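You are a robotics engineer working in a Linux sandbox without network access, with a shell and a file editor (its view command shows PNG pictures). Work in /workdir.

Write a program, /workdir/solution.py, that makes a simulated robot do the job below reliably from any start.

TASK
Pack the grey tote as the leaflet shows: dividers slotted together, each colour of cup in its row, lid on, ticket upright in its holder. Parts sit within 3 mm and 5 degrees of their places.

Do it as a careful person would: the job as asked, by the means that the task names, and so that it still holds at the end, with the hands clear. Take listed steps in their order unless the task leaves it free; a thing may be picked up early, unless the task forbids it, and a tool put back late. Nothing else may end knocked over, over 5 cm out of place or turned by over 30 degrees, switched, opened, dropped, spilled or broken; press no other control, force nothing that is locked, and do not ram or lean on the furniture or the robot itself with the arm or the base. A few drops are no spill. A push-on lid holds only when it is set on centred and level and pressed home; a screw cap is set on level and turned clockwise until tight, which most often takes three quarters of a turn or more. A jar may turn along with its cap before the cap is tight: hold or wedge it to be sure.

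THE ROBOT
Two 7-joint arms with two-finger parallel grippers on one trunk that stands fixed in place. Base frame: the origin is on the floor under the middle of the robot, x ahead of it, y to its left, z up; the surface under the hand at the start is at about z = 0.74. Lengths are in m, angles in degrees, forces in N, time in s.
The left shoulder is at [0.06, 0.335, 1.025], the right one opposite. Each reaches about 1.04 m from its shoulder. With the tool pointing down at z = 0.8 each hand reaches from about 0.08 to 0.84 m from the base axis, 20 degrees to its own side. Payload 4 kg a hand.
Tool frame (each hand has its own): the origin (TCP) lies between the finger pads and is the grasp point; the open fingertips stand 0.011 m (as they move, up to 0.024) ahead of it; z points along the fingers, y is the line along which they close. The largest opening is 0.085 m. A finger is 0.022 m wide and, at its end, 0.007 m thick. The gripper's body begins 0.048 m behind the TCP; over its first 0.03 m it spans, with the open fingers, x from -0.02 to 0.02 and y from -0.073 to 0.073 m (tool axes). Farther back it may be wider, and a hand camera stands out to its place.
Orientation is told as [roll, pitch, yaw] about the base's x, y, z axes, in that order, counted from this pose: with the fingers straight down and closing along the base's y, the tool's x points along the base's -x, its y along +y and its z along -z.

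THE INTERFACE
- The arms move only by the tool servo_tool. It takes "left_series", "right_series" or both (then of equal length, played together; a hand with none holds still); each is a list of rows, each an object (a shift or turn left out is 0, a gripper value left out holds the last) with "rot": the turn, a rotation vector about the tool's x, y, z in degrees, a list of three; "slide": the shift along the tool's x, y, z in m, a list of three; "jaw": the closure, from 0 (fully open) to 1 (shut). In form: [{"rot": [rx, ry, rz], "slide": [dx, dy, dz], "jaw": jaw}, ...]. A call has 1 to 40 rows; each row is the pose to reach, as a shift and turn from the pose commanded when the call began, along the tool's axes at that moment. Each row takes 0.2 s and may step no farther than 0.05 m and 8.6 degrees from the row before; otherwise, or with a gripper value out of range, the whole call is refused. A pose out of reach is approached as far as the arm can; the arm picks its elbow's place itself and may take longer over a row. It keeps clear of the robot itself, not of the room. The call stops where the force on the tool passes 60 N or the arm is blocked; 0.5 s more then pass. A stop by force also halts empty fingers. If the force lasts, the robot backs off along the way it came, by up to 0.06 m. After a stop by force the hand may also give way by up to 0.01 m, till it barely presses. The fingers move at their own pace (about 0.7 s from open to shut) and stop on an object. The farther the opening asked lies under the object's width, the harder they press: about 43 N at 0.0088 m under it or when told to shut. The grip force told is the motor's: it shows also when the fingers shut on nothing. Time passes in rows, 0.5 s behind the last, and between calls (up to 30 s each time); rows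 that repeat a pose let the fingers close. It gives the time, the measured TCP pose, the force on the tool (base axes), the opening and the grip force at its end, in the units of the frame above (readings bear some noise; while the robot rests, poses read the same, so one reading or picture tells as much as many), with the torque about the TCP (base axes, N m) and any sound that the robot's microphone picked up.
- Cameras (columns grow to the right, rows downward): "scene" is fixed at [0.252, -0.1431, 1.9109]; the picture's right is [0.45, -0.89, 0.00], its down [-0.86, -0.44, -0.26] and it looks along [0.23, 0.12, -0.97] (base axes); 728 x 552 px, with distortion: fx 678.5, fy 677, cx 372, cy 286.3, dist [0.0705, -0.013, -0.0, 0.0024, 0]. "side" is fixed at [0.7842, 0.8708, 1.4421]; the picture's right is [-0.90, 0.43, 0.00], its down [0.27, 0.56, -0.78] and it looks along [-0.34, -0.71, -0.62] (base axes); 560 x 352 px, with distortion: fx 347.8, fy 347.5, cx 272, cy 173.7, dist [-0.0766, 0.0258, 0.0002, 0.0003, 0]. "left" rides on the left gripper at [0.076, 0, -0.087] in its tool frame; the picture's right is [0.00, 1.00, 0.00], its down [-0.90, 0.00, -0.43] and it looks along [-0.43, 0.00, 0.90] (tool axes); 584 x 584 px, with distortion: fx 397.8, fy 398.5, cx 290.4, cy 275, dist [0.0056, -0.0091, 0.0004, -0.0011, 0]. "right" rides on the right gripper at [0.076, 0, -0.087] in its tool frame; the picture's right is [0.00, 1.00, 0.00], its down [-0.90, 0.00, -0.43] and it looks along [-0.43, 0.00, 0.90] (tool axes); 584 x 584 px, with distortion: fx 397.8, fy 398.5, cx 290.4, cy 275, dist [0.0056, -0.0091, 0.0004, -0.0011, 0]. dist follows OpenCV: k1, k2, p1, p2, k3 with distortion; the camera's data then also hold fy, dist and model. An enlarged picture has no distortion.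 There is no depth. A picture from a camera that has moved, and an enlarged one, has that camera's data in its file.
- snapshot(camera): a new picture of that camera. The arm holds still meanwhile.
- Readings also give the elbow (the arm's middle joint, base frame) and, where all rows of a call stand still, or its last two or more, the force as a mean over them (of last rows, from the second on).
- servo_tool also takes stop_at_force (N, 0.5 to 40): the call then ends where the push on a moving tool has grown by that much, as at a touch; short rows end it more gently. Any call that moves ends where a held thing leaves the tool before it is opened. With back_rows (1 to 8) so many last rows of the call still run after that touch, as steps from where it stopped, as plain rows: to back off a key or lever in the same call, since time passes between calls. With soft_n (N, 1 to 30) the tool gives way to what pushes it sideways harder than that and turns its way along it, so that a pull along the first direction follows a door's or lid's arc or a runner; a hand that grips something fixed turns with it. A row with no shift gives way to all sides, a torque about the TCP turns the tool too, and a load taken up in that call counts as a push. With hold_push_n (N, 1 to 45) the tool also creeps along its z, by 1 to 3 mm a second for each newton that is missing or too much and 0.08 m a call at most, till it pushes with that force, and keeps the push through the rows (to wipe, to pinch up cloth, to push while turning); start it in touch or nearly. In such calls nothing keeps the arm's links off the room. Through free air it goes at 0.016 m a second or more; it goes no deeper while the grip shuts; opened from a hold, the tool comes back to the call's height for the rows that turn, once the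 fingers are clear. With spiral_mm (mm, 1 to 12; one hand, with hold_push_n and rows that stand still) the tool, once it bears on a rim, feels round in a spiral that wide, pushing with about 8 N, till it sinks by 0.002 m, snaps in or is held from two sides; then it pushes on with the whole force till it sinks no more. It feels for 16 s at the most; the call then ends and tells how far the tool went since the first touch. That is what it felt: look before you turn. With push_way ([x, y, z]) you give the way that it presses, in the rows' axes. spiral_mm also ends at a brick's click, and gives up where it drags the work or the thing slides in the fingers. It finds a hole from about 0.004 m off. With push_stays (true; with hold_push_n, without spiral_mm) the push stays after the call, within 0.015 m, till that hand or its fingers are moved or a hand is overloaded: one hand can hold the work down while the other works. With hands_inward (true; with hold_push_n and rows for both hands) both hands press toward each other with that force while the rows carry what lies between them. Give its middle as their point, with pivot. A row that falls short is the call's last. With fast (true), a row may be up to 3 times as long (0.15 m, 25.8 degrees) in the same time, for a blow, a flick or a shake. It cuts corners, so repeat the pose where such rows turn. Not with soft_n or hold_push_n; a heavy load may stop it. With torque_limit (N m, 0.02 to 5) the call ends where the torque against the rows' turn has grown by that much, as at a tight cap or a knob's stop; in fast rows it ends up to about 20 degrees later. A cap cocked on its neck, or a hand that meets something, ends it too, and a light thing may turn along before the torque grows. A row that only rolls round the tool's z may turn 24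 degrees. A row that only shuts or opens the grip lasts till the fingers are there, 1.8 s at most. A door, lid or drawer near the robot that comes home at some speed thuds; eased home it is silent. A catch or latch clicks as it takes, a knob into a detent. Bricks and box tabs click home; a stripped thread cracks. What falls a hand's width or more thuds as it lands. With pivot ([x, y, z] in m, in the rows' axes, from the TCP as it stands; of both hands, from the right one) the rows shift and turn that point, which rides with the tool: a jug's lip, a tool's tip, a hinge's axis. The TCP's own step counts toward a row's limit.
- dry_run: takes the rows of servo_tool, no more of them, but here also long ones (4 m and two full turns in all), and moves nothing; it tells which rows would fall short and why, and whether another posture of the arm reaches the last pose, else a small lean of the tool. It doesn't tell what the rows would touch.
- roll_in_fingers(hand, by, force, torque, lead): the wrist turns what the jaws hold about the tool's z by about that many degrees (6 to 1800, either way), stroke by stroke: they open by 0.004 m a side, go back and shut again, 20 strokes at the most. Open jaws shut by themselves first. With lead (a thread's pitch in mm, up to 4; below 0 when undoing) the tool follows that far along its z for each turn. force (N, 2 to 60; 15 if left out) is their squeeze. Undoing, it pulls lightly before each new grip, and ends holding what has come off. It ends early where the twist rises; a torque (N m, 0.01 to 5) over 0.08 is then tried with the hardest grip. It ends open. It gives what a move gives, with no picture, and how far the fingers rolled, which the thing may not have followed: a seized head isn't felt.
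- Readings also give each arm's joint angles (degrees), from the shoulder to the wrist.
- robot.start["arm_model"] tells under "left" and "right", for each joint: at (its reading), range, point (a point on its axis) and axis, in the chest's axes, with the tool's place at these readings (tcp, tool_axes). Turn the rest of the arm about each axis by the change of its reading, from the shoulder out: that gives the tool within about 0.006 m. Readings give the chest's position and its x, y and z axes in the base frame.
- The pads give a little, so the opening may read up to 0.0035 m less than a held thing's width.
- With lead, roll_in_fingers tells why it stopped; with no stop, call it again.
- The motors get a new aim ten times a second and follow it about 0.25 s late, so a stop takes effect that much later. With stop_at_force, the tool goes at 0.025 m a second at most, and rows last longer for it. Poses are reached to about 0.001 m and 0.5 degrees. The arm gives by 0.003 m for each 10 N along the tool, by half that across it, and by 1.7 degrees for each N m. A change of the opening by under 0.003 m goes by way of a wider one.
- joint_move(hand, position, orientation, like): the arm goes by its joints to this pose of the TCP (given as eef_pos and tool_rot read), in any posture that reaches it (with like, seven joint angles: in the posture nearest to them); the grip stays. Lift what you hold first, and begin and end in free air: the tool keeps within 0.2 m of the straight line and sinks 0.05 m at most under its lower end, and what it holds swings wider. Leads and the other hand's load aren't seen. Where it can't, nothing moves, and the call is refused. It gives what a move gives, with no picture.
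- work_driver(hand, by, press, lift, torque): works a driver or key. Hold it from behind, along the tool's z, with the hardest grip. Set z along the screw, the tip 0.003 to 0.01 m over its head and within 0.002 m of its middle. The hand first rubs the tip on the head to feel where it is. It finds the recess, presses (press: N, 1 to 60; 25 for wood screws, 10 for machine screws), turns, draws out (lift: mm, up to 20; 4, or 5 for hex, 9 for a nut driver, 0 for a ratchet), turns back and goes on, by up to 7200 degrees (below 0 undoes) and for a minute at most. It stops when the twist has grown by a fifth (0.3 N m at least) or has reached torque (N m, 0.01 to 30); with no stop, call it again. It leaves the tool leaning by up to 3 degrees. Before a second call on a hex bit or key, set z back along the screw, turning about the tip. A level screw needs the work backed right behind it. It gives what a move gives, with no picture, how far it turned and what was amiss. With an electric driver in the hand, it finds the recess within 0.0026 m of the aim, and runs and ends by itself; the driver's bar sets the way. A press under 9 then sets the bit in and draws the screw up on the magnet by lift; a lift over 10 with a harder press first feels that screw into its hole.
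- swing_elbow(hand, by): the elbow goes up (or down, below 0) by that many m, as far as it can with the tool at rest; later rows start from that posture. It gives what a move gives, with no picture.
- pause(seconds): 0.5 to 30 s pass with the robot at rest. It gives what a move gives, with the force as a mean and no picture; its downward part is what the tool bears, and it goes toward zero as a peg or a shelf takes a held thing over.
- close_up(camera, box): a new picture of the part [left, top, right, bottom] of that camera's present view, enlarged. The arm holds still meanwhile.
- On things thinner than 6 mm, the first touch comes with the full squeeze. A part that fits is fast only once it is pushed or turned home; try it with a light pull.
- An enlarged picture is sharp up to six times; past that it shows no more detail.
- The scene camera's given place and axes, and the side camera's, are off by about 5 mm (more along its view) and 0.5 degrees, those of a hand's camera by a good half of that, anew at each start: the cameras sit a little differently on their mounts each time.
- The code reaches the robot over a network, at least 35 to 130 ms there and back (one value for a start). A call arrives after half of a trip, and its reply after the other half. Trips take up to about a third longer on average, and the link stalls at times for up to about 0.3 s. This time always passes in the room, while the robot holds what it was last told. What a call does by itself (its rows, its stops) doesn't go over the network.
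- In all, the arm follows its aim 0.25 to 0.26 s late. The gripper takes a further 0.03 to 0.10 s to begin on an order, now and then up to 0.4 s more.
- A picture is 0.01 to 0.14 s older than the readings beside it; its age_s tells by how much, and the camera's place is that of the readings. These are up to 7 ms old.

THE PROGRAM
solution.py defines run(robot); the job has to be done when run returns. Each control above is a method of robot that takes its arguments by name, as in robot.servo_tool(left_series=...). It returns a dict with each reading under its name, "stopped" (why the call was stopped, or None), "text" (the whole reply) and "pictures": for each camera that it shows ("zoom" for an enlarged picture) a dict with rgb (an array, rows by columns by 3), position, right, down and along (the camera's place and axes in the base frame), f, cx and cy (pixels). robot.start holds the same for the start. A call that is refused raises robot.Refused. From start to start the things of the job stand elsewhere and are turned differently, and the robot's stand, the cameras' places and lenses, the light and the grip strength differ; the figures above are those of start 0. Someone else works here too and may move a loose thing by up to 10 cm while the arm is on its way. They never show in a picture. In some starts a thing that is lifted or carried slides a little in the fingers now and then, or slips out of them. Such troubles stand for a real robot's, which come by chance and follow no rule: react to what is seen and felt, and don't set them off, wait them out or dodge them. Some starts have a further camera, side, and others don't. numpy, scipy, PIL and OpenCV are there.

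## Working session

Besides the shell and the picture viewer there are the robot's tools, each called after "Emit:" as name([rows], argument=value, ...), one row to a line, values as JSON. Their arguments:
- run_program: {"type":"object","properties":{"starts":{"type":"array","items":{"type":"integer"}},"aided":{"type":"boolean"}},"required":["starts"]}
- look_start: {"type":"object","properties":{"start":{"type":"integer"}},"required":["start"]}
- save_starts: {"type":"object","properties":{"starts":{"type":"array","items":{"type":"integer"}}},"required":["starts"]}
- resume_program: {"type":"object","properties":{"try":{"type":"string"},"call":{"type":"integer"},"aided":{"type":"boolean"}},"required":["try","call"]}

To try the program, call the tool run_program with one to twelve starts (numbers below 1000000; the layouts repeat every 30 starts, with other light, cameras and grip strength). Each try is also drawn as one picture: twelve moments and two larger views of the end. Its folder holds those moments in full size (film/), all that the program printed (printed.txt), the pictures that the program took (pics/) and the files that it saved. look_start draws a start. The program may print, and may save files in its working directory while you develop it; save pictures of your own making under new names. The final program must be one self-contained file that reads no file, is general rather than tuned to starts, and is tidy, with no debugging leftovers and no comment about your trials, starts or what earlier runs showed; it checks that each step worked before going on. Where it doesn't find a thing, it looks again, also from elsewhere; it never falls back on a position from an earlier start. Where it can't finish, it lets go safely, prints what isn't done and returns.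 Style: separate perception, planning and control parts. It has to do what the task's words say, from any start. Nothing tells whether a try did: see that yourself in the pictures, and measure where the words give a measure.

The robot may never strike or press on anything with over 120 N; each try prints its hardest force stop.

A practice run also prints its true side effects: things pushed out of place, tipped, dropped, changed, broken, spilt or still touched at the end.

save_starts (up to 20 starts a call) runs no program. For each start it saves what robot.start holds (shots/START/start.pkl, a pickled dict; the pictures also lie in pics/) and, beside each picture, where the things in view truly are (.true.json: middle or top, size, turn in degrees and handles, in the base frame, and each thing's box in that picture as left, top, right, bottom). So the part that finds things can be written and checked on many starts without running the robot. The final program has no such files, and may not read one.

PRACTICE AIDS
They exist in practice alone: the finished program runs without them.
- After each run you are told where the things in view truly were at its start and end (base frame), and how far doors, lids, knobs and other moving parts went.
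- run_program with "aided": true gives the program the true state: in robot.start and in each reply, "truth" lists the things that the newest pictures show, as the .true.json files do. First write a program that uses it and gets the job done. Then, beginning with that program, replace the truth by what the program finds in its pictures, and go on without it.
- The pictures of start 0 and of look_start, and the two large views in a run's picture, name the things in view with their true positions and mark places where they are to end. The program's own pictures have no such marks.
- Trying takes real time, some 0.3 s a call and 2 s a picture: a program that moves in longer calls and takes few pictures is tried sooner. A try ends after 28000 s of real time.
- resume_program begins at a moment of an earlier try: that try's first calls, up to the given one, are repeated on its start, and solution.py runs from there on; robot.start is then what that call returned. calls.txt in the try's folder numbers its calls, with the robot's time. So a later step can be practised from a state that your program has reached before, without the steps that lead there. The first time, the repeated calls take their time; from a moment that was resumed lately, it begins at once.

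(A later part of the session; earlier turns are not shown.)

```bash
cd /workdir; cat src/e_plan.py
```

```text
# ================================================================= planning
# -------------------------------------------------------------------- reach

SHOULDERS = {"left": np.array([0.06, 0.335, 1.025]), "right": np.array([0.06, -0.335, 1.025])}
UPPER_ARM, FOREARM, WRIST = 0.421, 0.3143, 0.3095
CRUISE = TABLE + 0.09


def opposite(side):
    return "right" if side == "left" else "left"


def wrist(tool):
    return tool.p - WRIST * tool.R[:, 2]


def strain(side, tool, give=0.0):
    """How awkward a tool pose is for an arm with its elbow up: 0 is easy, inf is out of reach."""
    arm = wrist(tool) - SHOULDERS[side]
    length = norm(arm)
    if not 0.258 - 0.01 * give < length < 0.732 + 0.002 * give:
        return np.inf
    way = arm / length
    along = (UPPER_ARM ** 2 - FOREARM ** 2 + length ** 2) / (2 * length)
    forearm = unit(arm - way * along - unit(Z - way[2] * way) * np.sqrt(UPPER_ARM ** 2 - along ** 2))
    x, y, z = forearm @ tool.R
    bend, roll = np.arccos(np.clip(z, -1, 1)) / DEG, abs(np.arctan2(y, x)) / DEG
    square = unit(tool.R @ (y, -x, 0)) @ unit(np.array([-way[1], way[0], 0]))
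    if not 18 - 10 * give < bend < 110 + 5 * give or roll > 145 + 25 * give or square < 0.35 - 0.3 * give:
        return np.inf
    return (max(0, length - 0.70) * 30 + max(0, 0.30 - length) * 15 + max(0, roll - 90) / 70
            + max(0, bend - 100) / 20 + max(0, 35 - bend) / 30 + max(0, 0.8 - square))


def bearing(side, tool):
    """Heading from the shoulder to the wrist."""
    return heading(wrist(tool) - SHOULDERS[side])


def pointing(twist, lean=(0, 0, 0)):
    """Tool axes: pointing down, twisted about the vertical, then leant."""
    return turn(lean) @ turn(Z * twist) @ DOWN


def lean_and_twist(side, tool):
    """Inverse of pointing; the twist is unwrapped to the range that the wrist can roll through."""
    lean = swing(Z, -tool.R[:, 2])
    twist, ahead = heading((turn(-lean) @ tool.R @ DOWN)[:, 0]), bearing(side, tool)
    return lean, ahead + (twist - ahead) % (2 * np.pi)


def path(side, start, twist, goals, stride, swivel):
    """Tool poses, no farther apart than stride and swivel, from a start with about this twist by way of the goals."""
    lean, start_twist = lean_and_twist(side, start)
    here = np.array([*start.p, *lean, twist + wrap(start_twist - twist)])
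    for goal in goals:
        lean, twist = lean_and_twist(side, goal)
        leg = np.array([*goal.p, *lean, twist]) - here
        count = max(1, int(np.ceil(max(norm(leg[:3]) / stride, (norm(leg[3:6]) + abs(leg[6])) / swivel))))
        for _ in range(count):
            here = here + leg / count
            yield Pose(here[:3], pointing(here[6], here[3:6]))


PARKS = {"left": Pose((0.28, 0.58, 1.0), pointing(225 * DEG)), "right": Pose((0.36, -0.38, 0.98), pointing(170 * DEG))}

# ---------------------------------------------------------------- clearance


def cloud(points, spacing):
    """Points along all lines between the corners of a convex thing."""
    lines = [np.linspace(a, b, int(norm(b - a) / spacing) + 2) for a, b in itertools.combinations(points, 2)]
    lines = np.concatenate(lines)
    return lines[np.unique(np.round(lines / spacing), axis=0, return_index=True)[1]]


@functools.lru_cache(maxsize=None)
def hand_clouds(opening):
    """Points of the fingers and of the rest of the hand."""
    parts = hand_parts(opening)
    return [np.concatenate([np.concatenate([part, cloud(part, spacing)]) for part in group])
            for group, spacing in ((parts[:4], 4 * MM), (parts[4:], 10 * MM))]


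def bulk(opening, load=None):
    """Points of the hand and of the part that it holds, whose pose is in the tool frame."""
    held = [] if load is None else [points if load.kind == "cup" else cloud(points, 0.015) for points in load.solids]
    return np.concatenate(hand_clouds(round(opening, 2)) + held)


class Terrain:
    """The height of what stands on the table, with margins of several widths.

    Room to the right of the last cup is not counted on, so the wrist stays left of border.
    """

    CELL, LOW, SHAPE = 2 * MM, np.array([0.1, -0.9]), (560, 900)
    MARGINS = (1, 2, 4, 8, 14)

    def __init__(self, solids, leaflet, cloth, border):
        height = np.zeros(self.SHAPE, np.float32)
        for points in sorted(solids, key=lambda points: points[:, 2].max()):
            outline = cv2.convexHull(self.cells(points)[:, ::-1].astype(np.int32))
            cv2.fillConvexPoly(height, outline, float(points[:, 2].max()))
        if len(cloth):
            cells = tuple(self.cells(cloth).T)
            height[cells] = np.maximum(height[cells], TABLE + 0.045)
        if leaflet is not None:
            places = self.LOW + np.moveaxis(np.indices(self.SHAPE), 0, -1) * self.CELL
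            local = (places - leaflet.p[:2]) @ leaflet.R[:2, :2]
            under = (local[..., 0] > -0.005) & (local[..., 0] < 0.2) & (np.abs(local[..., 1]) < LEAFLET[1] / 2 + 0.01)
            slope = TABLE + np.minimum((local[..., 0] + 0.012) / LEAFLET[0], 1.05) * LEAFLET[2]
            height = np.maximum(height, (slope * under).astype(np.float32))
        self.widened = [cv2.dilate(height, disc(margin, 1)) for margin in self.MARGINS]
        self.border = border

    def cells(self, points):
        return np.clip(np.round((points[:, :2] - self.LOW) / self.CELL).astype(int), 0, np.array(self.SHAPE) - 1)

    def room(self, points, floor=CRUISE - 0.01):
        """The widest margin that these points keep from all things; 0 if they touch one or the floor."""
        if points[:, 2].min() < floor:
            return 0.0
        cells, room = tuple(self.cells(points).T), 0.0
        for margin, height in zip(self.MARGINS, self.widened):
            if (points[:, 2] - height[cells]).min() < margin * self.CELL * 0.6:
                break
            room = margin * self.CELL
        return room

    def overlap(self, points):
        """How deep these points lie within things, as a mean."""
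        return np.maximum(self.widened[0][tuple(self.cells(points).T)] - points[:, 2], 0).mean()

    def strain(self, side, tool, give=0.0):
        """An arm's strain, raised where its hand comes near the parked one."""
        apart = min(norm((point - PARKS[opposite(side)].p)[:2]) for point in (tool.p, wrist(tool)))
        if wrist(tool)[1] < self.border - 0.02 * give or apart < 0.28 - 0.03 * give:
            return np.inf
        return strain(side, tool, give) + 3 * max(0, 0.45 - apart)

    def crowding(self, tool, opening):
        """A cost for a hand that has little room down among the things; inf for none."""
        fingers, body = hand_clouds(opening)
        rooms = self.room(tool(fingers), TABLE + 4 * MM), self.room(tool(body), TABLE + BOARD + 0.01)
        return 2 * MM / rooms[0] + 4 * MM / rooms[1] if min(rooms) else np.inf

    def hover(self, tool, points):
        """The lowest pose straight over this one that is clear of all things."""
        tool = tool.shifted(Z * max(0, CRUISE - tool(points)[:, 2].min()))
        raised = (tool.shifted(Z * height) for height in np.arange(0, 0.08, 0.005))
        return next((pose for pose in raised if self.room(pose(points)) > 0.02), tool)


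def route(side, start, twist, goal, terrain, points):
    """Waypoints that take the hand, given as points, to the goal in the clear; None if there are none.

    An arm that begins in a pose which would not be planned gets a short stretch to come out of it.
    """
    least = max(2 * MM, min(16 * MM, terrain.room(start(points)), terrain.room(goal(points))))
    stretch = 0.15 if terrain.strain(side, start, 0.5) == np.inf else 0.0

    def passable(way):
        return all((norm(step.p - start.p) < stretch or terrain.strain(side, step, 1) < np.inf)
                   and terrain.room(step(points)) >= least for step in path(side, start, twist, way, 0.02, 8 * DEG))

    def raised(pose, height, back=0.0):
        return pose.shifted(Z * max(0, height - pose.p[2]) - level(bearing(side, pose)) * back)

    ways = [[goal]]
    for back in (0, 0.04, 0.12):
        ways += [[raised(start, height, back), raised(goal, height, back), goal] for height in (0.89, 0.94, 1.0)]
    midway = pointing((twist + lean_and_twist(side, goal)[1]) / 2)
    for ahead in ((bearing(side, start) + bearing(side, goal)) / 2, 0):
        middle = SHOULDERS[side] + level(ahead) * 0.48
        ways += [[raised(start, 0.9, back), Pose((*middle[:2], height), midway), raised(goal, 0.9, back), goal]
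                 for back in (0, 0.03) for height in (0.93, 1.05)]
    return next(filter(passable, ways), None)


# --------------------------------------------------------------- viewpoints

SIGHT = CAMERA.R @ unit(np.array([0, -0.22, 1]))


def viewpoints(side, now, target, distance, terrain, points, slant=(0, 0, 0), twists=None):
    """Tool poses, the best first, from which the camera has the target in the free part of its picture.

    slant is the wished level offset of the camera per unit of height over the
    target; twists are the wished twists (the present one if left out).
    """
    wished, back = unit(Z + slant), unit((SHOULDERS[side] - target) * (1, 1, 0))
    present = lean_and_twist(side, now)[1]
    across = np.cross(Z, back)
    ways = [unit(wished + back * b + across * a) for b in (0, 0.2, 0.45, 0.8, 1.3, -0.25) for a in (0, -0.3, 0.3, 0.7)]
    options = []
    for way, roll in itertools.product(ways, np.arange(45, 316, 22.5) * DEG):
        angle = heading(-back) + roll
        axes = pointing(angle, swing(pointing(angle) @ SIGHT, -way))
        tool = Pose(target + way * distance - axes @ CAMERA.p, axes)
        turning = 0.2 * abs(angle - present) if twists is None else min(abs(wrap(angle - np.array(twists))))
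        options.append((4 * angle_between(way, wished) + turning + terrain.strain(side, tool), tool))
    options.sort(key=lambda option: option[0])
    return (tool for cost, tool in options if cost < np.inf and terrain.room(tool(points)) >= 16 * MM)


# ---------------------------------------------------------------- the scene

TOTE_WALLS = [corners(np.where(out > 0, TOTE / 2 - TOTE_WALL, -TOTE / 2) * (1, 1, 0),
                      np.where(out < 0, TOTE_WALL - TOTE / 2, TOTE * (0.5, 0.5, 1))) for out in (X, -X, Y, -Y)]
LEAFLET_WEDGE = np.array([(x, y, z) for x, z in ((0, 0), (1, 1), (1.2, 0)) for y in (-0.5, 0.5)]) * LEAFLET


@dataclass
class Scene:
    """What is known of the table."""
    tote: Pose = None
    leaflet: Pose = None
    loose: list = field(default_factory=list)
    packed: list = field(default_factory=list)
    pegs: list = field(default_factory=list)
    cloth: np.ndarray = ()
    flats: list = ()
    border: float = -0.4

    @property
    def covered(self):
        return any(part.kind == "lid" for part in self.packed)

    def parts(self, name):
        return [part for part in self.loose if name in (part.name, part.kind)]

    def occupant(self, place):
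        return next((part for part in self.packed if part.place is place), None)

    def within_tote(self, part):
        return (np.abs(self.tote.local(part.middle)[:2]) < TOTE[:2] / 2 + 0.01).all()

    def add(self, part):
        (self.packed if part.place else self.loose).append(part)

    def remove(self, part):
        (self.packed if part.place else self.loose).remove(part)

    def seated(self, part, within):
        """Whether a packed part's middle lies within this distance of its place, and it stands straight."""
        meant = replace(part, pose=self.tote @ part.place)
        return norm(part.middle - meant.middle) < within and norm(meant.pose.step_to(part.pose)[3:]) < 3.5 * DEG

    def move_tote(self, pose):
        for part in self.packed:
            part.pose = pose @ self.tote.inverse() @ part.pose
        self.tote = pose

    def terrain(self, without=None):
        solids = self.pegs + [points for part in self.loose + self.packed if part is not without for points in part.relief]
        if self.tote is not None:
            solids += [self.tote(points) for points in TOTE_WALLS + [corners(HOLDER_LOW, HOLDER_HIGH)]]
        if self.leaflet is None:
            solids.append(corners((0.7, -0.5, TABLE), (1.2, 0.5, TABLE + LEAFLET[2])))
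        return Terrain(solids, self.leaflet, self.cloth, self.border)

    def inland(self, point):
        """How far a point lies within the span of the things that stand, and so from the table's edge."""
        things = np.concatenate(self.pegs + [self.tote(corners(*block(TOTE))), self.leaflet(LEAFLET_WEDGE)])
        return cv2.pointPolygonTest(cv2.convexHull(things[:, :2].astype(np.float32)), tuple(point[:2]), True)

    def screens(self):
        """The upper halves of the dividers in their stands, which may hide a fallen one."""
        return [part.pose(np.maximum(SOLIDS[part.kind][0], (-1, -1, LONG[2] / 2)))
                for part in self.loose if part.kind in DIVIDERS and not part.stray]

    def large_things(self):
        """Solids whose images are not to be searched for cups."""
        things = [part.solids[0] for part in self.parts("lid")]
        things += [] if self.tote is None else [self.tote(corners(*block(TOTE)))]
        return things + ([] if self.leaflet is None else [self.leaflet(LEAFLET_WEDGE)])


# -------------------------------------------------------------------- grips


@dataclass(eq=False)
class Grip:
    """A way to hold a part: the tool's pose in the part's frame and the fingers' openings."""
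    tool: Pose
    free: float
    hold: float
    reads: tuple
    cost: float
    sunk: float = 0.0
    scoops: bool = False


def tool_at(spot, behind, pitch, opening):
    """The tool pose, pitched about the closing line, that has the spot so far behind its fingertips."""
    axes = turn(Y * pitch) @ DOWN
    return Pose(spot - axes[:, 2] * (fingertip(opening) - behind), axes)


def edge_grips(top, width, depth, offsets, free, reads, cost=0.0):
    """Grips from above on something upright, whose fingertips reach depth under its top."""
    return [Grip(tool_at(np.array([offset, 0, top - depth + 0.011 * abs(np.sin(pitch))]), 0, pitch, width),
                 free, max(0, width - 0.009), reads, cost + 1.5 * abs(pitch) + 25 * abs(offset + 0.008 * np.sin(pitch)))
            for pitch in signed(0, 10, 20, 30, 38) for offset in np.array(offsets) * MM - 0.008 * np.sin(pitch)]


# The cells leave no room for fingers beside a cup, so it goes in on fingers spread within it.
INNER_GRIPS = [Grip(tool_at(Z * 0.033, 0.0205 - 0.011 * abs(pitch), pitch, 0), 0.0, 0.0167, (0.006, 0.016),
                    3 * abs(pitch), 0.033) for pitch in signed(0, 8, 16)]
OUTER_GRIPS = [Grip(tool_at(Z * 0.03, 0.007, pitch, 0.044), 0.06, 0.038, (0.04, 0.048), 0.5)
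               for pitch in signed(0, 20, 33, 45, 57, 70, 87, 110, 135, 155)]
GRIPS = {
    "long divider": edge_grips(LONG[2], LONG[1], 0.024, (0, -25, 25), 0.012, (0.0015, 0.0045)),
    "short divider": edge_grips(SHORT[2], SHORT[1], 0.024, (0,), 0.012, (0.0015, 0.0045)),
    "cup": INNER_GRIPS,
    "lid": edge_grips(LID[2] + HANDLE[2], HANDLE[1], 0.0145, (0, -15, 15), 0.034, (0.011, 0.016)),
    "ticket": edge_grips(TICKET[2], TICKET[1], 0.016, (0,), 0.014, (0.0005, 0.003))}
# For a divider that has come to stand close to other things.
TIGHT_GRIPS = {kind: [grip for depth in (0.024, 0.013, 0.007)
                      for grip in edge_grips(LONG[2], LONG[1], depth, offsets, 0.0095, (0.0015, 0.0045), 0.02 / depth)]
               for kind, offsets in (("long divider", (0, -40, 40, -75, 75)), ("short divider", (0, -58, 58)))}
WALL_GRIPS = [replace(grip, tool=Pose.flat(*(out * (TOTE - TOTE_WALL) / 2), heading(out) + way) @ grip.tool)
              for grip in edge_grips(TOTE[2], TOTE_WALL, 0.013, (0,), 0.014, (0.0015, 0.0045))[:3]
              for out in (X, -X, Y, -Y) for way in signed(90)]
# Not grips, but shut fingertips that rest on a spot, or across a divider's top.
RAKES = [Grip(tool_at(0 * Z, 0, pitch, 0), 0.0, 0.0, (), abs(pitch)) for pitch in signed(0, 10, 20)]
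TAMPERS = [replace(grip, tool=Pose.flat(0, 0, LONG[2], np.pi / 2) @ grip.tool) for grip in RAKES]


def stances(kind, pose):
    """The poses that a part of this kind cannot be told from."""
    count = 16 if kind == "cup" and abs(pose.R[2, 2]) > 0.9 else 2
    return [pose @ Pose.flat(0, 0, 0, 2 * np.pi * k / count) for k in range(count)]


# ---------------------------------------------------------------- transfers


@dataclass
class Transfer:
    """Which arm takes which part with which grip, and the stances in which it is taken and put."""
    cost: float
    side: str
    part: Part
    grip: Grip
    taken: Pose
    put: Pose

    @property
    def load(self):
        """The part as it is held, with its pose in the tool frame."""
        return replace(self.part, pose=(self.taken @ self.grip.tool).inverse() @ self.part.pose, place=None)


def easiest(side, poses, grip, terrain):
    """Cost and choice of the pose in which a part is easiest to get at with this grip."""
    options = []
    for pose in poses:
        tool = pose @ grip.tool
        cost = terrain.strain(side, tool.shifted(Z * 0.08))
        if cost < np.inf:
            options.append((max(cost, terrain.strain(side, tool)), pose))
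    best = np.inf, None
    for cost, pose in sorted(options, key=lambda option: option[0]):
        if cost >= best[0] - 0.1:
            break
        best = min(best, (cost + terrain.crowding(pose @ grip.tool, grip.free), pose), key=lambda option: option[0])
    return best


def disfavour(failed, part, side, grip):
    """The cost that failed transfers add to their like."""
    return (3 if part.stray else 1) * sum(0.3 * (old.side == side) + 0.3 * (old.grip is grip) + 0.5 for old in failed
                                          if old.grip not in RAKES and norm(old.part.middle - part.middle) < 0.02)


def plan_transfer(scene, parts, grips, places, failed):
    """The cheapest transfer of one of the parts to one of the places; None if there is none."""
    around_places = scene.terrain(without=parts[0] if len(parts) == 1 else None)
    putting = functools.cache(lambda side, grip: easiest(side, places, grip, around_places))
    best = None
    for part in parts:
        terrain = scene.terrain(without=part)
        for side, grip in itertools.product(SHOULDERS, grips):
            cost, taken = easiest(side, stances(part.kind, part.pose), grip, terrain)
            cost += grip.cost + disfavour(failed, part, side, grip)
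            limit = np.inf if best is None else best.cost
            if cost < limit and cost + putting(side, grip)[0] < limit:
                best = Transfer(cost + putting(side, grip)[0], side, part, grip, taken, putting(side, grip)[1])
    return best


def within_reach(scene, tote):
    """Whether all parts could be brought to a tote that stands here, even if it creeps a little."""
    def serves(side, grip, kind, pose):
        tools = [stance @ grip.tool for stance in stances(kind, pose)]
        return any(max(strain(side, tool), strain(side, tool.shifted(Z * 0.08))) < np.inf for tool in tools)

    places = DIVIDER_PLACES + [("cup", place) for _, place in CUP_PLACES] + [("lid", LID_PLACE), ("ticket", TICKET_PLACE)]
    for kind, place in places:
        sources = [] if kind == "cup" else [part.pose for part in scene.parts(kind) if part.upright]
        for creep in circle(0.012, 0, 3):
            if not any(all(serves(side, grip, kind, pose) for pose in [tote.shifted(creep) @ place] + sources)
                       for grip in GRIPS[kind] for side in SHOULDERS):
                return False
    return True


def plan_haul(scene):
    """A short slide of the tote that brings all of it within reach; None if none is needed or will do."""
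    if within_reach(scene, scene.tote):
        return None
    terrain, foot = replace(scene, tote=None).terrain(), cloud(corners(*block(TOTE)), 0.01)
    for length, aside in itertools.product((0.02, 0.032), signed(0, 25, 50)):
        goal = scene.tote.shifted(-level(aside) * length)
        if terrain.room(goal(foot), TABLE - MM) >= 8 * MM and within_reach(scene, goal):
            hauls = [Transfer(max(easiest(side, [pose], grip, terrain)[0] for pose in (scene.tote, goal))
                              + 10 * norm(np.cross(scene.tote.R @ grip.tool.p, level(aside))[2:]),
                              side, None, grip, scene.tote, goal) for side in SHOULDERS for grip in WALL_GRIPS]
            return min((haul for haul in hauls if haul.cost < np.inf), key=lambda haul: haul.cost, default=None)
    return None


def staging_spots(scene, place):
    """Free flat spots from which a standing cup can be taken to this place, the handiest first."""
    terrain = scene.terrain()
    ways = [(side, grip) for side, grip in itertools.product(SHOULDERS, INNER_GRIPS)
            if easiest(side, stances("cup", place), grip, terrain)[0] < np.inf]
    spots = []
    for spot in scene.flats:
        if terrain.room(spot + circle(0.03, 0.02, 12), TABLE) >= 16 * MM:
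            poses = stances("cup", Pose(spot))[::4]
            cost = min((grip.cost + terrain.strain(side, (pose @ grip.tool).shifted(Z * 0.08))
                        for side, grip in ways for pose in poses), default=np.inf)
            spots.append((cost + abs(spot[1] + 0.2), spot))
    chosen = []
    for cost, spot in sorted(spots, key=lambda item: item[0]):
        if cost < np.inf and len(chosen) < 10 and all(norm(spot - rival) > 0.055 for rival in chosen):
            chosen.append(spot)
    return chosen


def easy_to_stand(pose):
    """Whether an arm can take a cup that lies like this by a grip that also suits it when it stands."""
    tools = [stance @ grip.tool for stance in stances("cup", pose) for grip in OUTER_GRIPS[5:7]]
    return any(tool.R[2, 2] < 0 and strain(side, tool) < 0.2 for tool in tools for side in SHOULDERS)


def plan_staging(scene, cups, place, failed):
    """A transfer that makes one of the cups easier to take to its place; None if there is none."""
    spots = staging_spots(scene, place)
    standing = [pose for spot in spots for pose in stances("cup", Pose(spot))[::2]]
    lying = [Pose.flat(*spot, yaw) @ ON_ITS_SIDE for spot in spots for yaw in signed(30, 90, 125)]
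    lying = [stance for pose in lying if easy_to_stand(pose) for stance in stances("cup", pose)]
    upright = [cup for cup in cups if cup.upright]
    return ((upright and plan_transfer(scene, upright, INNER_GRIPS, standing, failed))
            or plan_transfer(scene, cups, OUTER_GRIPS, standing, failed)
            or plan_transfer(scene, cups, OUTER_GRIPS, lying, failed))


# ------------------------------------------------------------ fallen plates
# A plate that lies is scooped up across its breadth and handed to the other arm, which takes it by its top.
# One that leaves no room for that, or stands upside down, is first raked into the open.

MEETING, WIDE = np.array([0.5, 0, 1.0]), 0.026
# A cost that a grip only comes to by failing again and again.
HOPELESS = 8


def bed(plate, share=0.0):
    """The frame under a fallen plate, x along the two edges that the fingers take, and the breadth it covers.

    From one of these edges to the other it follows this share of the plate's slope.
    """
    along, slope = plate.pose.R.T[[2, 0] if plate.kind == "ticket" else [0, 2]]
    across = unit(np.cross(Z, along))
    across = unit(across * (1 - share) + slope * np.sign(slope @ across) * share)
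    frame = Pose(plate.middle, np.column_stack([along, across, np.cross(along, across)]))
    points = frame.local(plate.solids[0])
    return frame @ Pose(Z * points[:, 2].min()), np.ptp(points[:, 1])


@functools.cache
def scoops(kind, breadth):
    offsets = {"long divider": (30, 45, 75, 88, 100), "short divider": (45, 58, 70), "ticket": (8, 20)}[kind]
    reads = (0.045, 0.062) if kind == "ticket" else (0.024, 0.038)
    grips = edge_grips(0, breadth, 0, offsets + tuple(-offset for offset in offsets), breadth + 0.011, reads)
    return [replace(grip, hold=0.0, scoops=True) for grip in grips if grip.tool.tilt > 155 * DEG]


def plan_handover(terrain, side, load, opening, places):
    """The tool pose in which this arm holds out its load, and the other's transfer from there; None if there is none."""
    other, hand, points = opposite(side), KDTree(bulk(opening)), bulk(opening, load)
    inward = unit(SHOULDERS[other] - SHOULDERS[side])
    offers = [Pose(MEETING, pointing(twist * DEG, np.cross(inward, Z) * lean * DEG))
              for twist in range(0, 360, 20) for lean in (25, 40, 55, 70)]
    offers = [(terrain.strain(side, offer), offer) for offer in offers if terrain.room(offer(points)) >= 16 * MM]
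    options = []
    for grip, stance in itertools.product(GRIPS[load.kind], stances(load.kind, load.pose)):
        cost, put = easiest(other, places, grip, terrain)
        gap = hand.query((stance @ grip.tool)(bulk(WIDE)), distance_upper_bound=0.03)[0].min()
        for effort, offer in offers if cost < np.inf and gap > 0.012 else ():
            tool = offer @ stance @ grip.tool
            if effort < np.inf and tool.R[2, 2] < 0 and (wrist(tool) - wrist(offer)) @ inward > 0.3:
                effort += max(terrain.strain(other, tool @ Pose(-Z * back)) for back in (0, 0.08))
                options.append((offer, Transfer(cost + grip.cost + effort + 0.01 / gap, other, load, grip, offer @ stance, put)))
    return min((option for option in options if option[1].cost < np.inf), key=lambda option: option[1].cost, default=None)


def scoop_options(terrain, plate, under, breadth, failed=()):
    """The scoops for which there is room over this bed."""
    options = [Transfer(easiest(side, [stance.shifted(Z * 5 * MM)], grip, terrain)[0] + grip.cost + 2 * under.tilt
                        + disfavour(failed, plate, side, grip), side, plate, grip, stance, None)
               for side in SHOULDERS for grip in scoops(plate.kind, round(breadth / 0.004) * 0.004)
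               for stance in stances(plate.kind, under) if breadth > grip.reads[0]]
    return [option for option in options if option.cost < np.inf]


def plan_scoop(scene, plate, places, failed):
    """The cheapest scoop after which the plate can be handed over; None if there is none."""
    terrain = scene.terrain(without=plate)
    options = [option for share in (0, 0.5, 1) for option in scoop_options(terrain, plate, *bed(plate, share), failed)]
    return next((scoop for scoop in sorted(options, key=lambda option: option.cost)
                 if plan_handover(terrain, scoop.side, scoop.load, scoop.grip.free - 0.011, places)), None)


def plan_rake(scene, plate, failed):
    """A drag with the shut fingertips, best one that is new, meets nothing and ends where a scoop has room."""
    terrain, (under, breadth) = scene.terrain(without=plate), bed(plate)
    size = TICKET[::-1] if plate.kind == "ticket" else PLATES[plate.kind]
    spot = Pose.flat(*(plate.middle + Z * (plate.middle - under.p)[2] * min(1, 0.02 / breadth)), under.yaw)
    foot = under(patch((size[0], breadth), 4 * MM, count=40))
    tried = [unit(old.put.p - old.taken.p) for old in failed if old.grip in RAKES]

    def drawback(shift):
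        met = sum(terrain.overlap(foot + shift * share) for share in (0.25, 0.5, 0.75, 1))
        return (10 * norm(shift) + 2 * sum(way @ unit(shift) > 0.8 for way in tried) + met / MM
                + (not scoop_options(terrain, plate, under.shifted(shift), size[2])))

    ways = signed(90) if breadth < 0.6 * size[2] else np.arange(8) * 45 * DEG
    starts = [spot @ Pose.flat(offset * size[0], 0, 0, quarter * np.pi / 2)
              for offset in (0, -0.15, 0.15, -0.4, 0.4) for quarter in range(4)]
    shifts = [level(under.yaw + way) * length for length in (0.015, 0.03, 0.045) for way in ways]
    least = min(scene.inland(plate.middle), 0.02) - 2 * MM
    for shift in sorted((shift for shift in shifts if scene.inland(plate.middle + shift) > least), key=drawback):
        rakes = [Transfer(max(easiest(side, [start.shifted(shift * share)], grip, terrain)[0] for share in (0, 0.5, 1))
                          + grip.cost + 40 * norm(start.p - spot.p), side, plate, grip, start, start.shifted(shift))
                 for side in SHOULDERS for grip in RAKES for start in starts]
        best = min(rakes, key=lambda rake: rake.cost)
        if best.cost < np.inf:
            return best
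    return None


def plan_fetch(scene, parts, places, failed):
    """The next move that brings one of the parts towards one of the places; None if there is none.

    Parts that stand go first, as that makes room round a fallen one; but the tote has to be clear.
    """
    parts = [part for part in parts if part.stray and scene.within_tote(part)] or parts
    standing, kind, best = [part for part in parts if part.upright], parts[0].kind, None
    for grips in (GRIPS[kind], TIGHT_GRIPS.get(kind, ())):
        best = best or plan_transfer(scene, standing, grips, places, failed)
    for plate in (part for part in parts if part.stray):
        if best is None or best.cost > HOPELESS:
            best = plan_scoop(scene, plate, places, failed) or best
        if best is None or best.cost > HOPELESS:
            best = plan_rake(scene, plate, failed) or best
    return best
```

```bash
cd /workdir; cat src/j_job.py
```

```text
# ================================================================== the job

# How far from its place a part may be seen to sit: at first, and when it has been put in anew.
NEAR, NEAR_ENOUGH = 2 * MM, 2.5 * MM
# How far a hand has to stand off a part's middle for its camera to see the part's end.
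PEEKS = {"long divider": 0.029}

# ------------------------------------------------------------- looking about


def towards(side, pose, axis):
    """That one of the two directions along an axis of the pose which is nearer to the arm's shoulder."""
    way = unit(pose.R @ axis * (1, 1, 0))
    return way if way @ (SHOULDERS[side] - pose.p) > 0 else -way


def broadside(pose):
    """The twists at which the pose's x axis lies across the picture."""
    return [pose.yaw + np.pi / 2, pose.yaw - np.pi / 2]


class Scout:
    """Keeps the scene up to date by looking."""

    SWEEP = {"left": ((0.78, 0.4), (0.5, 0.52), (0.45, 0.33), (0.58, 0.1)),
             "right": ((0.5, -0.42), (0.82, -0.44), (0.82, -0.12), (0.5, -0.1))}
    SLANTS = ((-0.1, 0, 0), (-0.3, 0.3, 0), (-0.25, -0.3, 0))

    def __init__(self, mover):
        self.mover, self.scene = mover, mover.scene
        self.sweeps, self.leads = itertools.count(), []

    def sweep(self):
        """Pictures of the whole table, each time from somewhat elsewhere."""
        slant, views = self.SLANTS[next(self.sweeps) % len(self.SLANTS)], []
        for side, spots in self.SWEEP.items():
            arm = self.mover.arm(side)
            views += [self.mover.look_at(arm, (*spot, TABLE), 0.48, slant, opening=0.085) for spot in spots]
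        return views

    def orbit(self, side):
        """Pictures of the tote from all round, with the hand turned all ways."""
        arm, tote = self.mover.arm(side), self.scene.tote
        ahead, aside = heading(tote.p - SHOULDERS[side]), tote.R[:, 1]
        return [self.mover.look_at(arm, tote(Z * TOTE[2]), distance, aside * slant, [ahead + roll * DEG])
                for roll, distance, slant in ((270, 0.26, 0), (225, 0.33, 0.6), (180, 0.24, 0), (180, 0.42, 0),
                                              (135, 0.33, -0.6), (90, 0.26, 0))]

    def get_bearings(self):
        """Finds the tote, learns from it how the cameras sit, and then finds the parts."""
        scene, views = self.scene, self.sweep()
        lid = find_lid(views)
        scene.tote, scene.loose = find_tote(views, Ground(cell=3 * MM), lid), [lid] if lid else []
        scene.leaflet = scene.leaflet or find_leaflet([view.without(*scene.large_things()) for view in views])
        if scene.tote is None or scene.leaflet is None:
            raise Setback("the tote or the leaflet is not in sight")
        close = self.orbit("right") + self.orbit("left")
        mounts = [arm.mount for arm in self.mover.arms.values()]
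        fit = fit_edges(views + close, tote_edges, scene.tote, slack(6, 6, 0.3, 0.05, 0.05, 2), 16, mounts)
        for mount in mounts:
            mount.known = fit.good(0.75)
            mount.error = mount.error if mount.known else Pose()
        if not fit.good(0.75):
            raise Setback("the pictures of the tote disagree")
        scene.tote = Pose.flat(*fit.pose.p[:2], TABLE, fit.pose.yaw)
        self.find_holder(views + close)
        self.take_stock(views)

    def find_holder(self, views):
        """Turns the tote's frame so that the ticket holder is on its -y wall."""
        turns = [self.scene.tote, self.scene.tote @ HALF_TURN]
        if not any((holder_darkness(views, tote) or 1) < 0.65 for tote in turns):
            for tote in turns:
                side = "left" if tote.R[1, 1] < 0 else "right"
                views.append(self.mover.look_at(self.mover.arm(side), tote(TICKET_PLACE.p), 0.25, -0.5 * tote.R[:, 1]))
        self.scene.tote = min(turns, key=lambda tote: holder_darkness(views, tote) or 0.85)

    def take_stock(self, views):
        """Lists anew the parts that are not packed yet; plates are easily overlooked, so the known ones are kept."""
        scene, ground = self.scene, Ground()
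        scene.loose = [part for part in scene.loose if part.kind in PLATES] + list(filter(None, [find_lid(views)]))
        for plate in filter(None, find_standing_dividers(views, ground) + [find_standing_ticket(views, ground)]):
            known = [part for part in scene.loose + scene.packed if part.kind == plate.kind]
            if len(known) < COUNTS[plate.kind] and not scene.within_tote(plate) \
                    and not any(coincide(plate, other) for other in known):
                scene.add(plate)
                scene.pegs += map(plate.pose, PEGS[plate.kind])
                self.leads.append(plate.pose)
        cups = find_cups(views, ground, scene.large_things())
        scene.loose += [cup for cup in cups if not scene.within_tote(cup)]
        scene.border = min([scene.border] + [cup.middle[1] - 0.02 for cup in cups])
        scene.cloth = find_cloth(views)
        things = [part.middle[None] for part in scene.loose if part.upright] + [scene.leaflet(LEAFLET_WEDGE[:2])]
        scene.flats = find_flats(views, np.concatenate(things + [scene.tote(corners(*block(TOTE)))]))

    def look_again(self):
        views = self.sweep()
        self.follow_tote(self.mover.arm("right"), views[-1])
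        self.take_stock(views)

    def views_across(self, arm, spot, yaw):
        """Views of a spot from above and from either side of this heading."""
        pose = Pose.flat(*spot, yaw)
        views = [self.mover.look_at(arm, spot, 0.3, towards(arm.side, pose, Y) * slant, broadside(pose))
                 for slant in (0, 0.55, -0.45)]
        return [view.without(*self.scene.screens()) for view in views]

    def seek_plate(self, kind):
        """Looks closely for a fallen plate, where plates were lost and in the tote; tells whether it found one."""
        scene, searched = self.scene, []
        others = [part for part in scene.loose + scene.packed if part.kind in DIVIDERS]
        known = [part.solids[0] for part in others] + [scene.tote(wall[wall[:, 2] > 0]) for wall in TOTE_WALLS]
        for lead in self.leads[:3] + [scene.tote] + self.leads[3:]:
            spot = np.append(lead.p[:2], TABLE + 0.02)
            if len(searched) < 5 and all(norm(spot - old) > 0.06 for old in searched):
                searched.append(spot)
                views = self.views_across(self.mover.arm("left" if spot[1] > 0 else "right"), spot, lead.yaw)
                plate = find_stray_plate(views, kind, spot, others, known)
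                if plate:
                    scene.add(plate)
                    return True
        return False

    def search(self, part, origin=None):
        """Looks for a part that is not at its pose; it may have been lost on its way from the origin."""
        if part.kind in PLATES:
            way = np.linspace(part.middle, part.middle if origin is None else origin, 3)
            self.leads = [Pose.flat(*spot, part.pose.yaw) for spot in way] + self.leads
        if part.kind not in PLATES or not self.seek_plate(part.kind):
            self.look_again()

    def parts(self, name):
        """The loose parts of this name; looks for them if none is known."""
        if not self.scene.parts(name):
            self.look_again()
        if not self.scene.parts(name) and not (name in PLATES and self.seek_plate(name)):
            raise Setback(f"no {name} is in sight")
        return self.scene.parts(name)

    def follow_tote(self, arm, view):
        """Measures the tote in this view, or else from higher up; tells whether the view sufficed."""
        scene = self.scene
        tote = track_tote([view], scene.tote, scene.covered)
        if tote is not None:
            scene.move_tote(tote)
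            return True
        self.look_at_tote(arm)
        return False

    def look_at_tote(self, arm, distance=0.36, twists=None):
        scene = self.scene
        views = [self.mover.look_at(arm, scene.tote(Z * TOTE[2]), distance, twists=twists)]
        ground = Ground(scene.tote.p, (0.3, 0.3), 3 * MM)
        found = find_tote(views, ground, None, scene.tote.yaw + np.arange(-45, 46, 2.5) * DEG)
        tote = found and track_tote(views, found, scene.covered)
        if tote is None:
            raise Setback("the tote is not in sight")
        scene.move_tote(tote)

    def close_views(self, arm, part):
        """Views from which a loose part can be measured well."""
        if part.stray:
            return self.views_across(arm, part.middle, part.pose.yaw)
        if part.kind == "cup":
            return [] if part.upright else [self.mover.look_at(arm, part.middle, 0.22)]
        across = towards(arm.side, part.pose, Y)
        slants = {"ticket": (0.5, -0.4), "lid": (0.5, -0.1)}.get(part.kind, (0,))
        return [self.mover.look_at(arm, part.middle, 0.22 if part.kind == "ticket" else 0.3, across * slant,
                                   broadside(part.pose)) for slant in slants]

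    def measure(self, part, views):
        """Updates the part's pose from close views; gives the shift from its old pose."""
        pose = remeasure(part, views)
        if pose is None:
            self.scene.remove(part)
            self.search(part)
            raise Setback(f"the {part.name} is no longer where it was")
        shift, part.pose = pose @ part.pose.inverse(), pose
        return shift

    def inspect(self, part):
        """Measures a packed part against the tote; forgets it if it is not in its place."""
        arm = self.mover.arm_at(self.scene.tote.p)
        if part.kind in DIVIDERS:
            slant = 0.9 * towards(arm.side, part.pose, Y)
            views = [self.mover.look_at(arm, part.middle, 0.3, slant, broadside(part.pose))]
        elif part.kind != "cup":
            views = self.close_views(arm, part)
        elif norm((arm.tool.p - part.middle)[:2]) < 0.015:
            views = [arm.look()]
        else:
            views = [self.mover.look_at(arm, part.middle, 0.22)]
        if part.kind != "lid":
            self.follow_tote(arm, views[-1])
        pose = find_packed(part, views, self.scene.tote @ part.place)
        if pose is None:
            self.scene.remove(part)
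            self.search(part)
            raise Setback(f"the {part.name} is not in its place")
        if part.kind == "lid" and pose.p[2] - TABLE - LID_PLACE.p[2] < NEAR:
            self.scene.move_tote(Pose.flat(*pose.p[:2], TABLE, pose.yaw))
        part.pose = pose

    def survey_cups(self):
        """Measures all packed cups from high over the tote; gives those that it cannot make out."""
        scene, arm = self.scene, self.mover.arm_at(self.scene.tote.p)
        views = [self.mover.look_at(arm, scene.tote((x, 0, TOTE[2])), 0.27, twists=broadside(scene.tote))
                 for x in (-0.04, 0.04)]
        self.follow_tote(arm, views[-1])
        scene.move_tote(track_tote(views, scene.tote, False) or scene.tote)
        unseen = []
        for cup in [part for part in scene.packed if part.kind == "cup"]:
            pose = find_packed(cup, views, scene.tote @ cup.place)
            cup.pose = pose or cup.pose
            unseen += [] if pose else [cup]
        return unseen


# ------------------------------------------------------------------- packing


class Packer:
    """Does the job's steps; each one checks its own outcome."""

    def __init__(self, robot):
        self.scene = Scene()
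        self.mover = Mover(robot, self.scene)
        self.scout = Scout(self.mover)
        self.errand, self.bound_for, self.failed = None, None, []

    def steps(self):
        yield "the first look round", self.begin
        yield "bringing the tote within reach", self.draw_tote_near
        for kind, place in DIVIDER_PLACES:
            yield f"a {kind}", functools.partial(self.pack, kind, place, self.slot_divider)
        for colour, place in CUP_PLACES:
            yield f"a {colour} cup", functools.partial(self.pack, f"{colour} cup", place, self.stand_cup)
        yield "the check of the cups", self.check_cups
        yield "the lid", functools.partial(self.pack, "lid", LID_PLACE, self.put_lid_on)
        yield "the ticket", functools.partial(self.pack, "ticket", TICKET_PLACE, self.slide_ticket_in)

    def begin(self):
        for arm in self.mover.arms.values():
            self.mover.park(arm)
            arm.raise_elbow()
        self.scout.get_bearings()

    def draw_tote_near(self):
        """Slides the empty tote a little by one of its walls, if a place in it is hard to reach."""
        haul = None if self.failed else plan_haul(self.scene)
        if haul:
            self.errand, arm = haul, self.mover.arm(haul.side)
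            self.scout.look_at_tote(arm)
            self.mover.hover(arm, self.scene.tote @ haul.grip.tool, haul.grip.free)
            self.grasp(arm, haul.grip, self.scene.tote, 0.02, "tote")
            arm.feel(arm.aim.shifted(haul.put.p - haul.taken.p), 15)
            self.free(arm)
            self.scout.look_at_tote(arm)

    def pack(self, name, place, put_in):
        """Sees to it that a part of this name sits in this place; one that sits badly is put in anew."""
        for within in (NEAR, NEAR, NEAR_ENOUGH):
            if self.sits(place, within):
                return
            self.fill(name, place, put_in)
        if not self.sits(place, NEAR_ENOUGH):
            raise Setback(f"the {name} does not come to sit in its place")

    def fill(self, name, place, put_in):
        transfer = self.choose(name, place)
        arm = self.take(transfer, place)
        if transfer.grip.scoops:
            arm, transfer = self.hand_over(arm, place)
        put_in(arm, transfer.put)
        self.release(arm, place)

    def sits(self, place, within):
        part = self.scene.occupant(place)
        if part is None:
            return False
        self.scout.inspect(part)
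        if part.kind in DIVIDERS and not self.scene.seated(part, within):
            self.tamp(part)
        return self.scene.seated(part, within)

    def check_cups(self):
        unseen = self.scout.survey_cups()
        for colour, place in CUP_PLACES:
            cup = self.scene.occupant(place)
            if cup is None or cup in unseen or not self.scene.seated(cup, NEAR_ENOUGH):
                self.pack(f"{colour} cup", place, self.stand_cup)

    def choose(self, name, place):
        """Plans the transfer to a place, with put in the tote's frame; first shifts a part that is hard to get at."""
        for _ in range(5):
            scene, occupant = self.scene, self.scene.occupant(place)
            parts = [occupant] if occupant else self.scout.parts(name)
            kind, goal = parts[0].kind, scene.tote @ place
            transfer = plan_fetch(scene, parts, stances(kind, goal), self.failed)
            if transfer and transfer.grip in RAKES:
                self.rake(transfer)
            elif transfer:
                return replace(transfer, put=transfer.put and scene.tote.inverse() @ transfer.put)
            elif transfer := kind == "cup" and plan_staging(scene, parts, goal, self.failed):
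                self.set_down(self.take(transfer), transfer.put)
            else:
                break
        self.scout.look_again()
        raise Setback(f"no arm can bring a {name} to its place")

    # ---- taking and leaving

    def take(self, transfer, place=None):
        """Measures a part from close by, grips it and lifts it clear."""
        self.errand, self.bound_for = transfer, place
        arm, part, grip = self.mover.arm(transfer.side), transfer.part, transfer.grip
        views = self.scout.close_views(arm, part)
        if views:
            transfer.taken = self.scout.measure(part, views) @ transfer.taken
        self.mover.hover(arm, transfer.taken @ grip.tool, grip.free, 0 if part.stray else PEEKS.get(part.kind, 0))
        transfer.taken = self.scout.measure(part, views + [arm.look()]) @ transfer.taken
        up = transfer.taken.R[:, 2] if part.stray else Z
        lowest = ((transfer.taken @ grip.tool)(bulk(grip.free)) @ up).min()
        self.grasp(arm, grip, transfer.taken, (np.concatenate(part.solids) @ up).max() + 6 * MM - lowest, part.name, up)
        self.scene.remove(part)
        arm.load = transfer.load
        self.mover.lift(arm)
        arm.check_hold()
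        return arm

    def grasp(self, arm, grip, pose, clearance, name, up=Z):
        """Comes down on the thing at this pose and shuts the fingers on it; for a scoop they feel for the floor."""
        goal = pose @ grip.tool
        if arm.lower(goal, clearance, 6, up) > 3 * MM:
            raise Setback(f"the fingers met something on their way to the {name}")
        if grip.scoops:
            arm.feel(goal.shifted(-up * 6 * MM), 3, 2 * MM)
        else:
            arm.settle(goal)
        arm.grip = grip
        arm.set_fingers(grip.hold)
        if not arm.holds():
            raise Setback(f"the fingers missed the {name}")

    def rake(self, transfer):
        """Drags a stray plate along under the shut fingertips, and finds it again."""
        self.failed.append(transfer)
        arm, plate = self.mover.arm(transfer.side), transfer.part
        goal, shift = transfer.taken @ transfer.grip.tool, transfer.put.p - transfer.taken.p
        self.mover.hover(arm, goal, 0.0)
        arm.lower(goal.shifted(-Z * 8 * MM), 0.03, 3)
        arm.drag(shift, 4)
        self.mover.lift(arm)
        self.scene.remove(plate)
        self.scout.search(replace(plate, pose=plate.pose.shifted(shift)))

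    def hand_over(self, giver, place):
        """Passes a scooped plate to the other arm; gives that arm and its transfer to the place."""
        scene, load = self.scene, giver.load
        plan = plan_handover(scene.terrain(), giver.side, load, giver.opening, stances(load.kind, scene.tote @ place))
        if plan is None:
            raise Setback(f"the {load.name} cannot be handed over")
        offer, transfer = plan
        self.mover.travel(giver, [offer])
        giver.check_hold()
        seen = held_plate(giver.look(), load.kind, giver.tool @ load.pose)
        taker, grip = self.mover.arms[transfer.side], transfer.grip
        stance = seen @ (offer @ load.pose).inverse() @ transfer.taken
        self.mover.travel(taker, [stance @ grip.tool @ Pose(-Z * 0.08)], WIDE)
        try:
            self.grasp(taker, grip, stance, 0.035, load.name, stance.R[:, 2])
        except Setback:
            self.step_back(taker, WIDE)
            raise
        taker.load, giver.load = replace(load, pose=grip.tool.inverse()), None
        self.errand = replace(transfer, part=replace(load, place=place), taken=transfer.put)
        self.step_back(giver, giver.grip.free)
        taker.check_hold()
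        return taker, replace(transfer, put=scene.tote.inverse() @ transfer.put)

    def step_back(self, arm, opening):
        """Opens a hand that is close to the other one and takes it away."""
        arm.grip = None
        arm.set_fingers(opening)
        arm.move(arm.aim @ Pose(-Z * 0.1), stride=0.012)
        self.mover.park(arm)

    def release(self, arm, place=None):
        """Lets go of the load and lifts the hand."""
        self.scene.add(replace(arm.load, pose=arm.tool @ arm.load.pose, place=place, stray=arm.load.stray and not place))
        arm.load = self.errand = None
        self.free(arm)

    def free(self, arm):
        grip, arm.grip = arm.grip, None
        if grip is not None:
            arm.set_fingers(grip.free)
        self.mover.lift(arm)

    def set_down(self, arm, pose, place=None):
        """Leaves the load at this pose; a plate has to find the gap between its pegs."""
        goal = (pose @ arm.grip.tool).shifted(-Z * 1.5 * MM)
        self.mover.hover(arm, goal)
        arm.check_hold()
        if arm.lower(goal, 0.028, 10 if arm.load.kind in DIVIDERS else 4) > 9 * MM and arm.load.kind in PLATES:
            arm.thread(goal, pose.R[:, 1], 4, 9 * MM)
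        self.release(arm, place)

    def bring(self, arm, put):
        """Brings the load over its place in the tote, which is measured from there; gives the last view."""
        for _ in range(3):
            self.mover.hover(arm, self.scene.tote @ put @ arm.grip.tool, peek=PEEKS.get(arm.load.kind, 0))
            arm.check_hold()
            view = arm.look()
            if self.scout.follow_tote(arm, view.without(arm.tool(arm.load.solids[0]))):
                return view
        raise Setback("the tote does not stay in place")

    # ---- putting each kind of part in

    def slot_divider(self, arm, put):
        self.bring(arm, put)
        goal = (self.scene.tote @ put @ arm.grip.tool).shifted(-Z * 2 * MM)
        if arm.lower(goal, TOTE[2] + 8 * MM, 15) > 14 * MM:
            raise Setback(f"the {arm.load.name} does not go in")
        arm.press(15)

    def tamp(self, divider):
        """Presses a divider home with the shut fingertips, and takes its height from them."""
        transfer = plan_transfer(self.scene, [divider], TAMPERS, stances(divider.kind, divider.pose), ())
        if transfer:
            arm, home = self.mover.arm(transfer.side), self.scene.tote @ divider.place
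            goal = Pose.flat(*home.p, transfer.taken.yaw) @ transfer.grip.tool
            self.mover.hover(arm, goal, 0.0)
            arm.lower(goal.shifted(-Z * 2 * MM), 0.035, 8)
            divider.pose = home.shifted(Z * (arm.press(20, 12) - goal.p[2]))
            self.mover.lift(arm)

    def stand_cup(self, arm, put):
        view = self.bring(arm, put)
        expected = arm.tool @ arm.load.pose
        seen = held_cup(view, expected)
        foot = arm.tool.R.T @ (seen(Z * 0.01) - expected(Z * 0.01))
        goal = (self.scene.tote @ put @ arm.grip.tool @ Pose(-foot)).shifted(Z * MM)
        if arm.lower(goal, TOTE[2] + 3 * MM, 4) > 8 * MM:
            raise Setback(f"the {arm.load.name} does not go in")
        arm.settle(Pose((*goal.p[:2], arm.tool.p[2]), goal.R))

    def put_lid_on(self, arm, put):
        """The lid blinds its hand's camera; if it has been on before, the other hand looks for the tote."""
        if self.errand.part.place:
            self.scout.look_at_tote(self.mover.arm(opposite(arm.side)))
            self.mover.arm(arm.side)
        goal = self.scene.tote @ put @ arm.grip.tool
        self.mover.hover(arm, goal)
        arm.check_hold()
        arm.lower(goal.shifted(-Z * 3 * MM), 0.02, 15)
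        arm.press(25)

    def slide_ticket_in(self, arm, put):
        """Takes the ticket down past the lid's edge at a distance, and then along the tote's wall."""
        self.scout.look_at_tote(arm, 0.3, [lean_and_twist(arm.side, self.scene.tote @ put @ arm.grip.tool)[1]])
        tote, upright = self.scene.tote, Pose.flat(*put.p, put.yaw)
        goal = (tote @ upright @ arm.grip.tool).shifted(tote.R @ (0, -0.4 * MM, -MM))
        rim = HOLDER_HIGH[2] - put.p[2] + MM
        beside = goal.shifted(tote.R @ (0, -3 * MM, rim + MM))
        self.mover.hover(arm, beside)
        arm.check_hold()
        if arm.lower(beside.shifted(Z * 0.012), 0.028, 3.5) < 0.008:
            arm.feel(beside, 3.5, 3 * MM)
            if arm.thread(goal, tote.R[:, 0], 5, rim - 8 * MM):
                arm.feel(tote @ put @ arm.grip.tool, 4, 3 * MM)
                return
        raise Setback("the ticket does not go in")

    # ---- after a setback

    def regroup(self, trouble):
        """Empties the hands: what they still hold, maybe askew by now, goes back to where it came from."""
        errand, self.errand = self.errand, None
        if errand and not isinstance(trouble, Lost):
            self.failed.append(errand)
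        for arm in self.mover.arms.values():
            if arm.may_hold() and not isinstance(trouble, Lost):
                self.mover.lift(self.mover.arm(arm.side), spare=0.04)
                self.set_down(arm, errand.taken, errand.part.place)
            elif arm.load:
                self.write_off(arm, errand)
            self.free(arm)

    def write_off(self, arm, errand):
        """Notes where a lost part has most likely come down, or looks for it."""
        lost, arm.load, place = replace(arm.load, pose=arm.tool @ arm.load.pose), None, self.bound_for
        self.free(arm)
        if place and norm((lost.pose.p - self.scene.tote(place.p))[:2]) < 0.02:
            self.scene.add(replace(lost, pose=self.scene.tote @ place, place=place, stray=False))
        elif lost.kind not in PLATES and norm((lost.pose.p - errand.taken.p)[:2]) < 0.03:
            self.scene.add(errand.part)
        else:
            self.scout.search(lost, errand.taken.p)

    def attempt(self, name, step):
        """Tries a step until it works or has failed too often; tells whether it worked."""
        self.failed = []
        for _ in range(8):
            try:
                step()
                return True
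            except Setback as trouble:
                print(f"{name}: {trouble}")
                self.recover(trouble)
        return False

    def recover(self, trouble):
        try:
            self.regroup(trouble)
        except Setback as more:
            print(f"while recovering: {more}")
            for arm in self.mover.arms.values():
                if arm.may_hold():
                    arm.feel(Pose((*arm.tool.p[:2], TABLE), arm.tool.R), 3)
                arm.load = None
                self.free(arm)

    def withdraw(self):
        for arm in self.mover.arms.values():
            try:
                self.mover.park(arm)
            except Setback as trouble:
                print(f"parking: {trouble}")


def run(robot):
    packer = Packer(robot)
    steps = list(packer.steps())
    while steps and packer.attempt(*steps[0]):
        steps.pop(0)
    packer.withdraw()
    print("Not done: " + ", ".join(name for name, _ in steps) if steps else "The tote is packed.")
```

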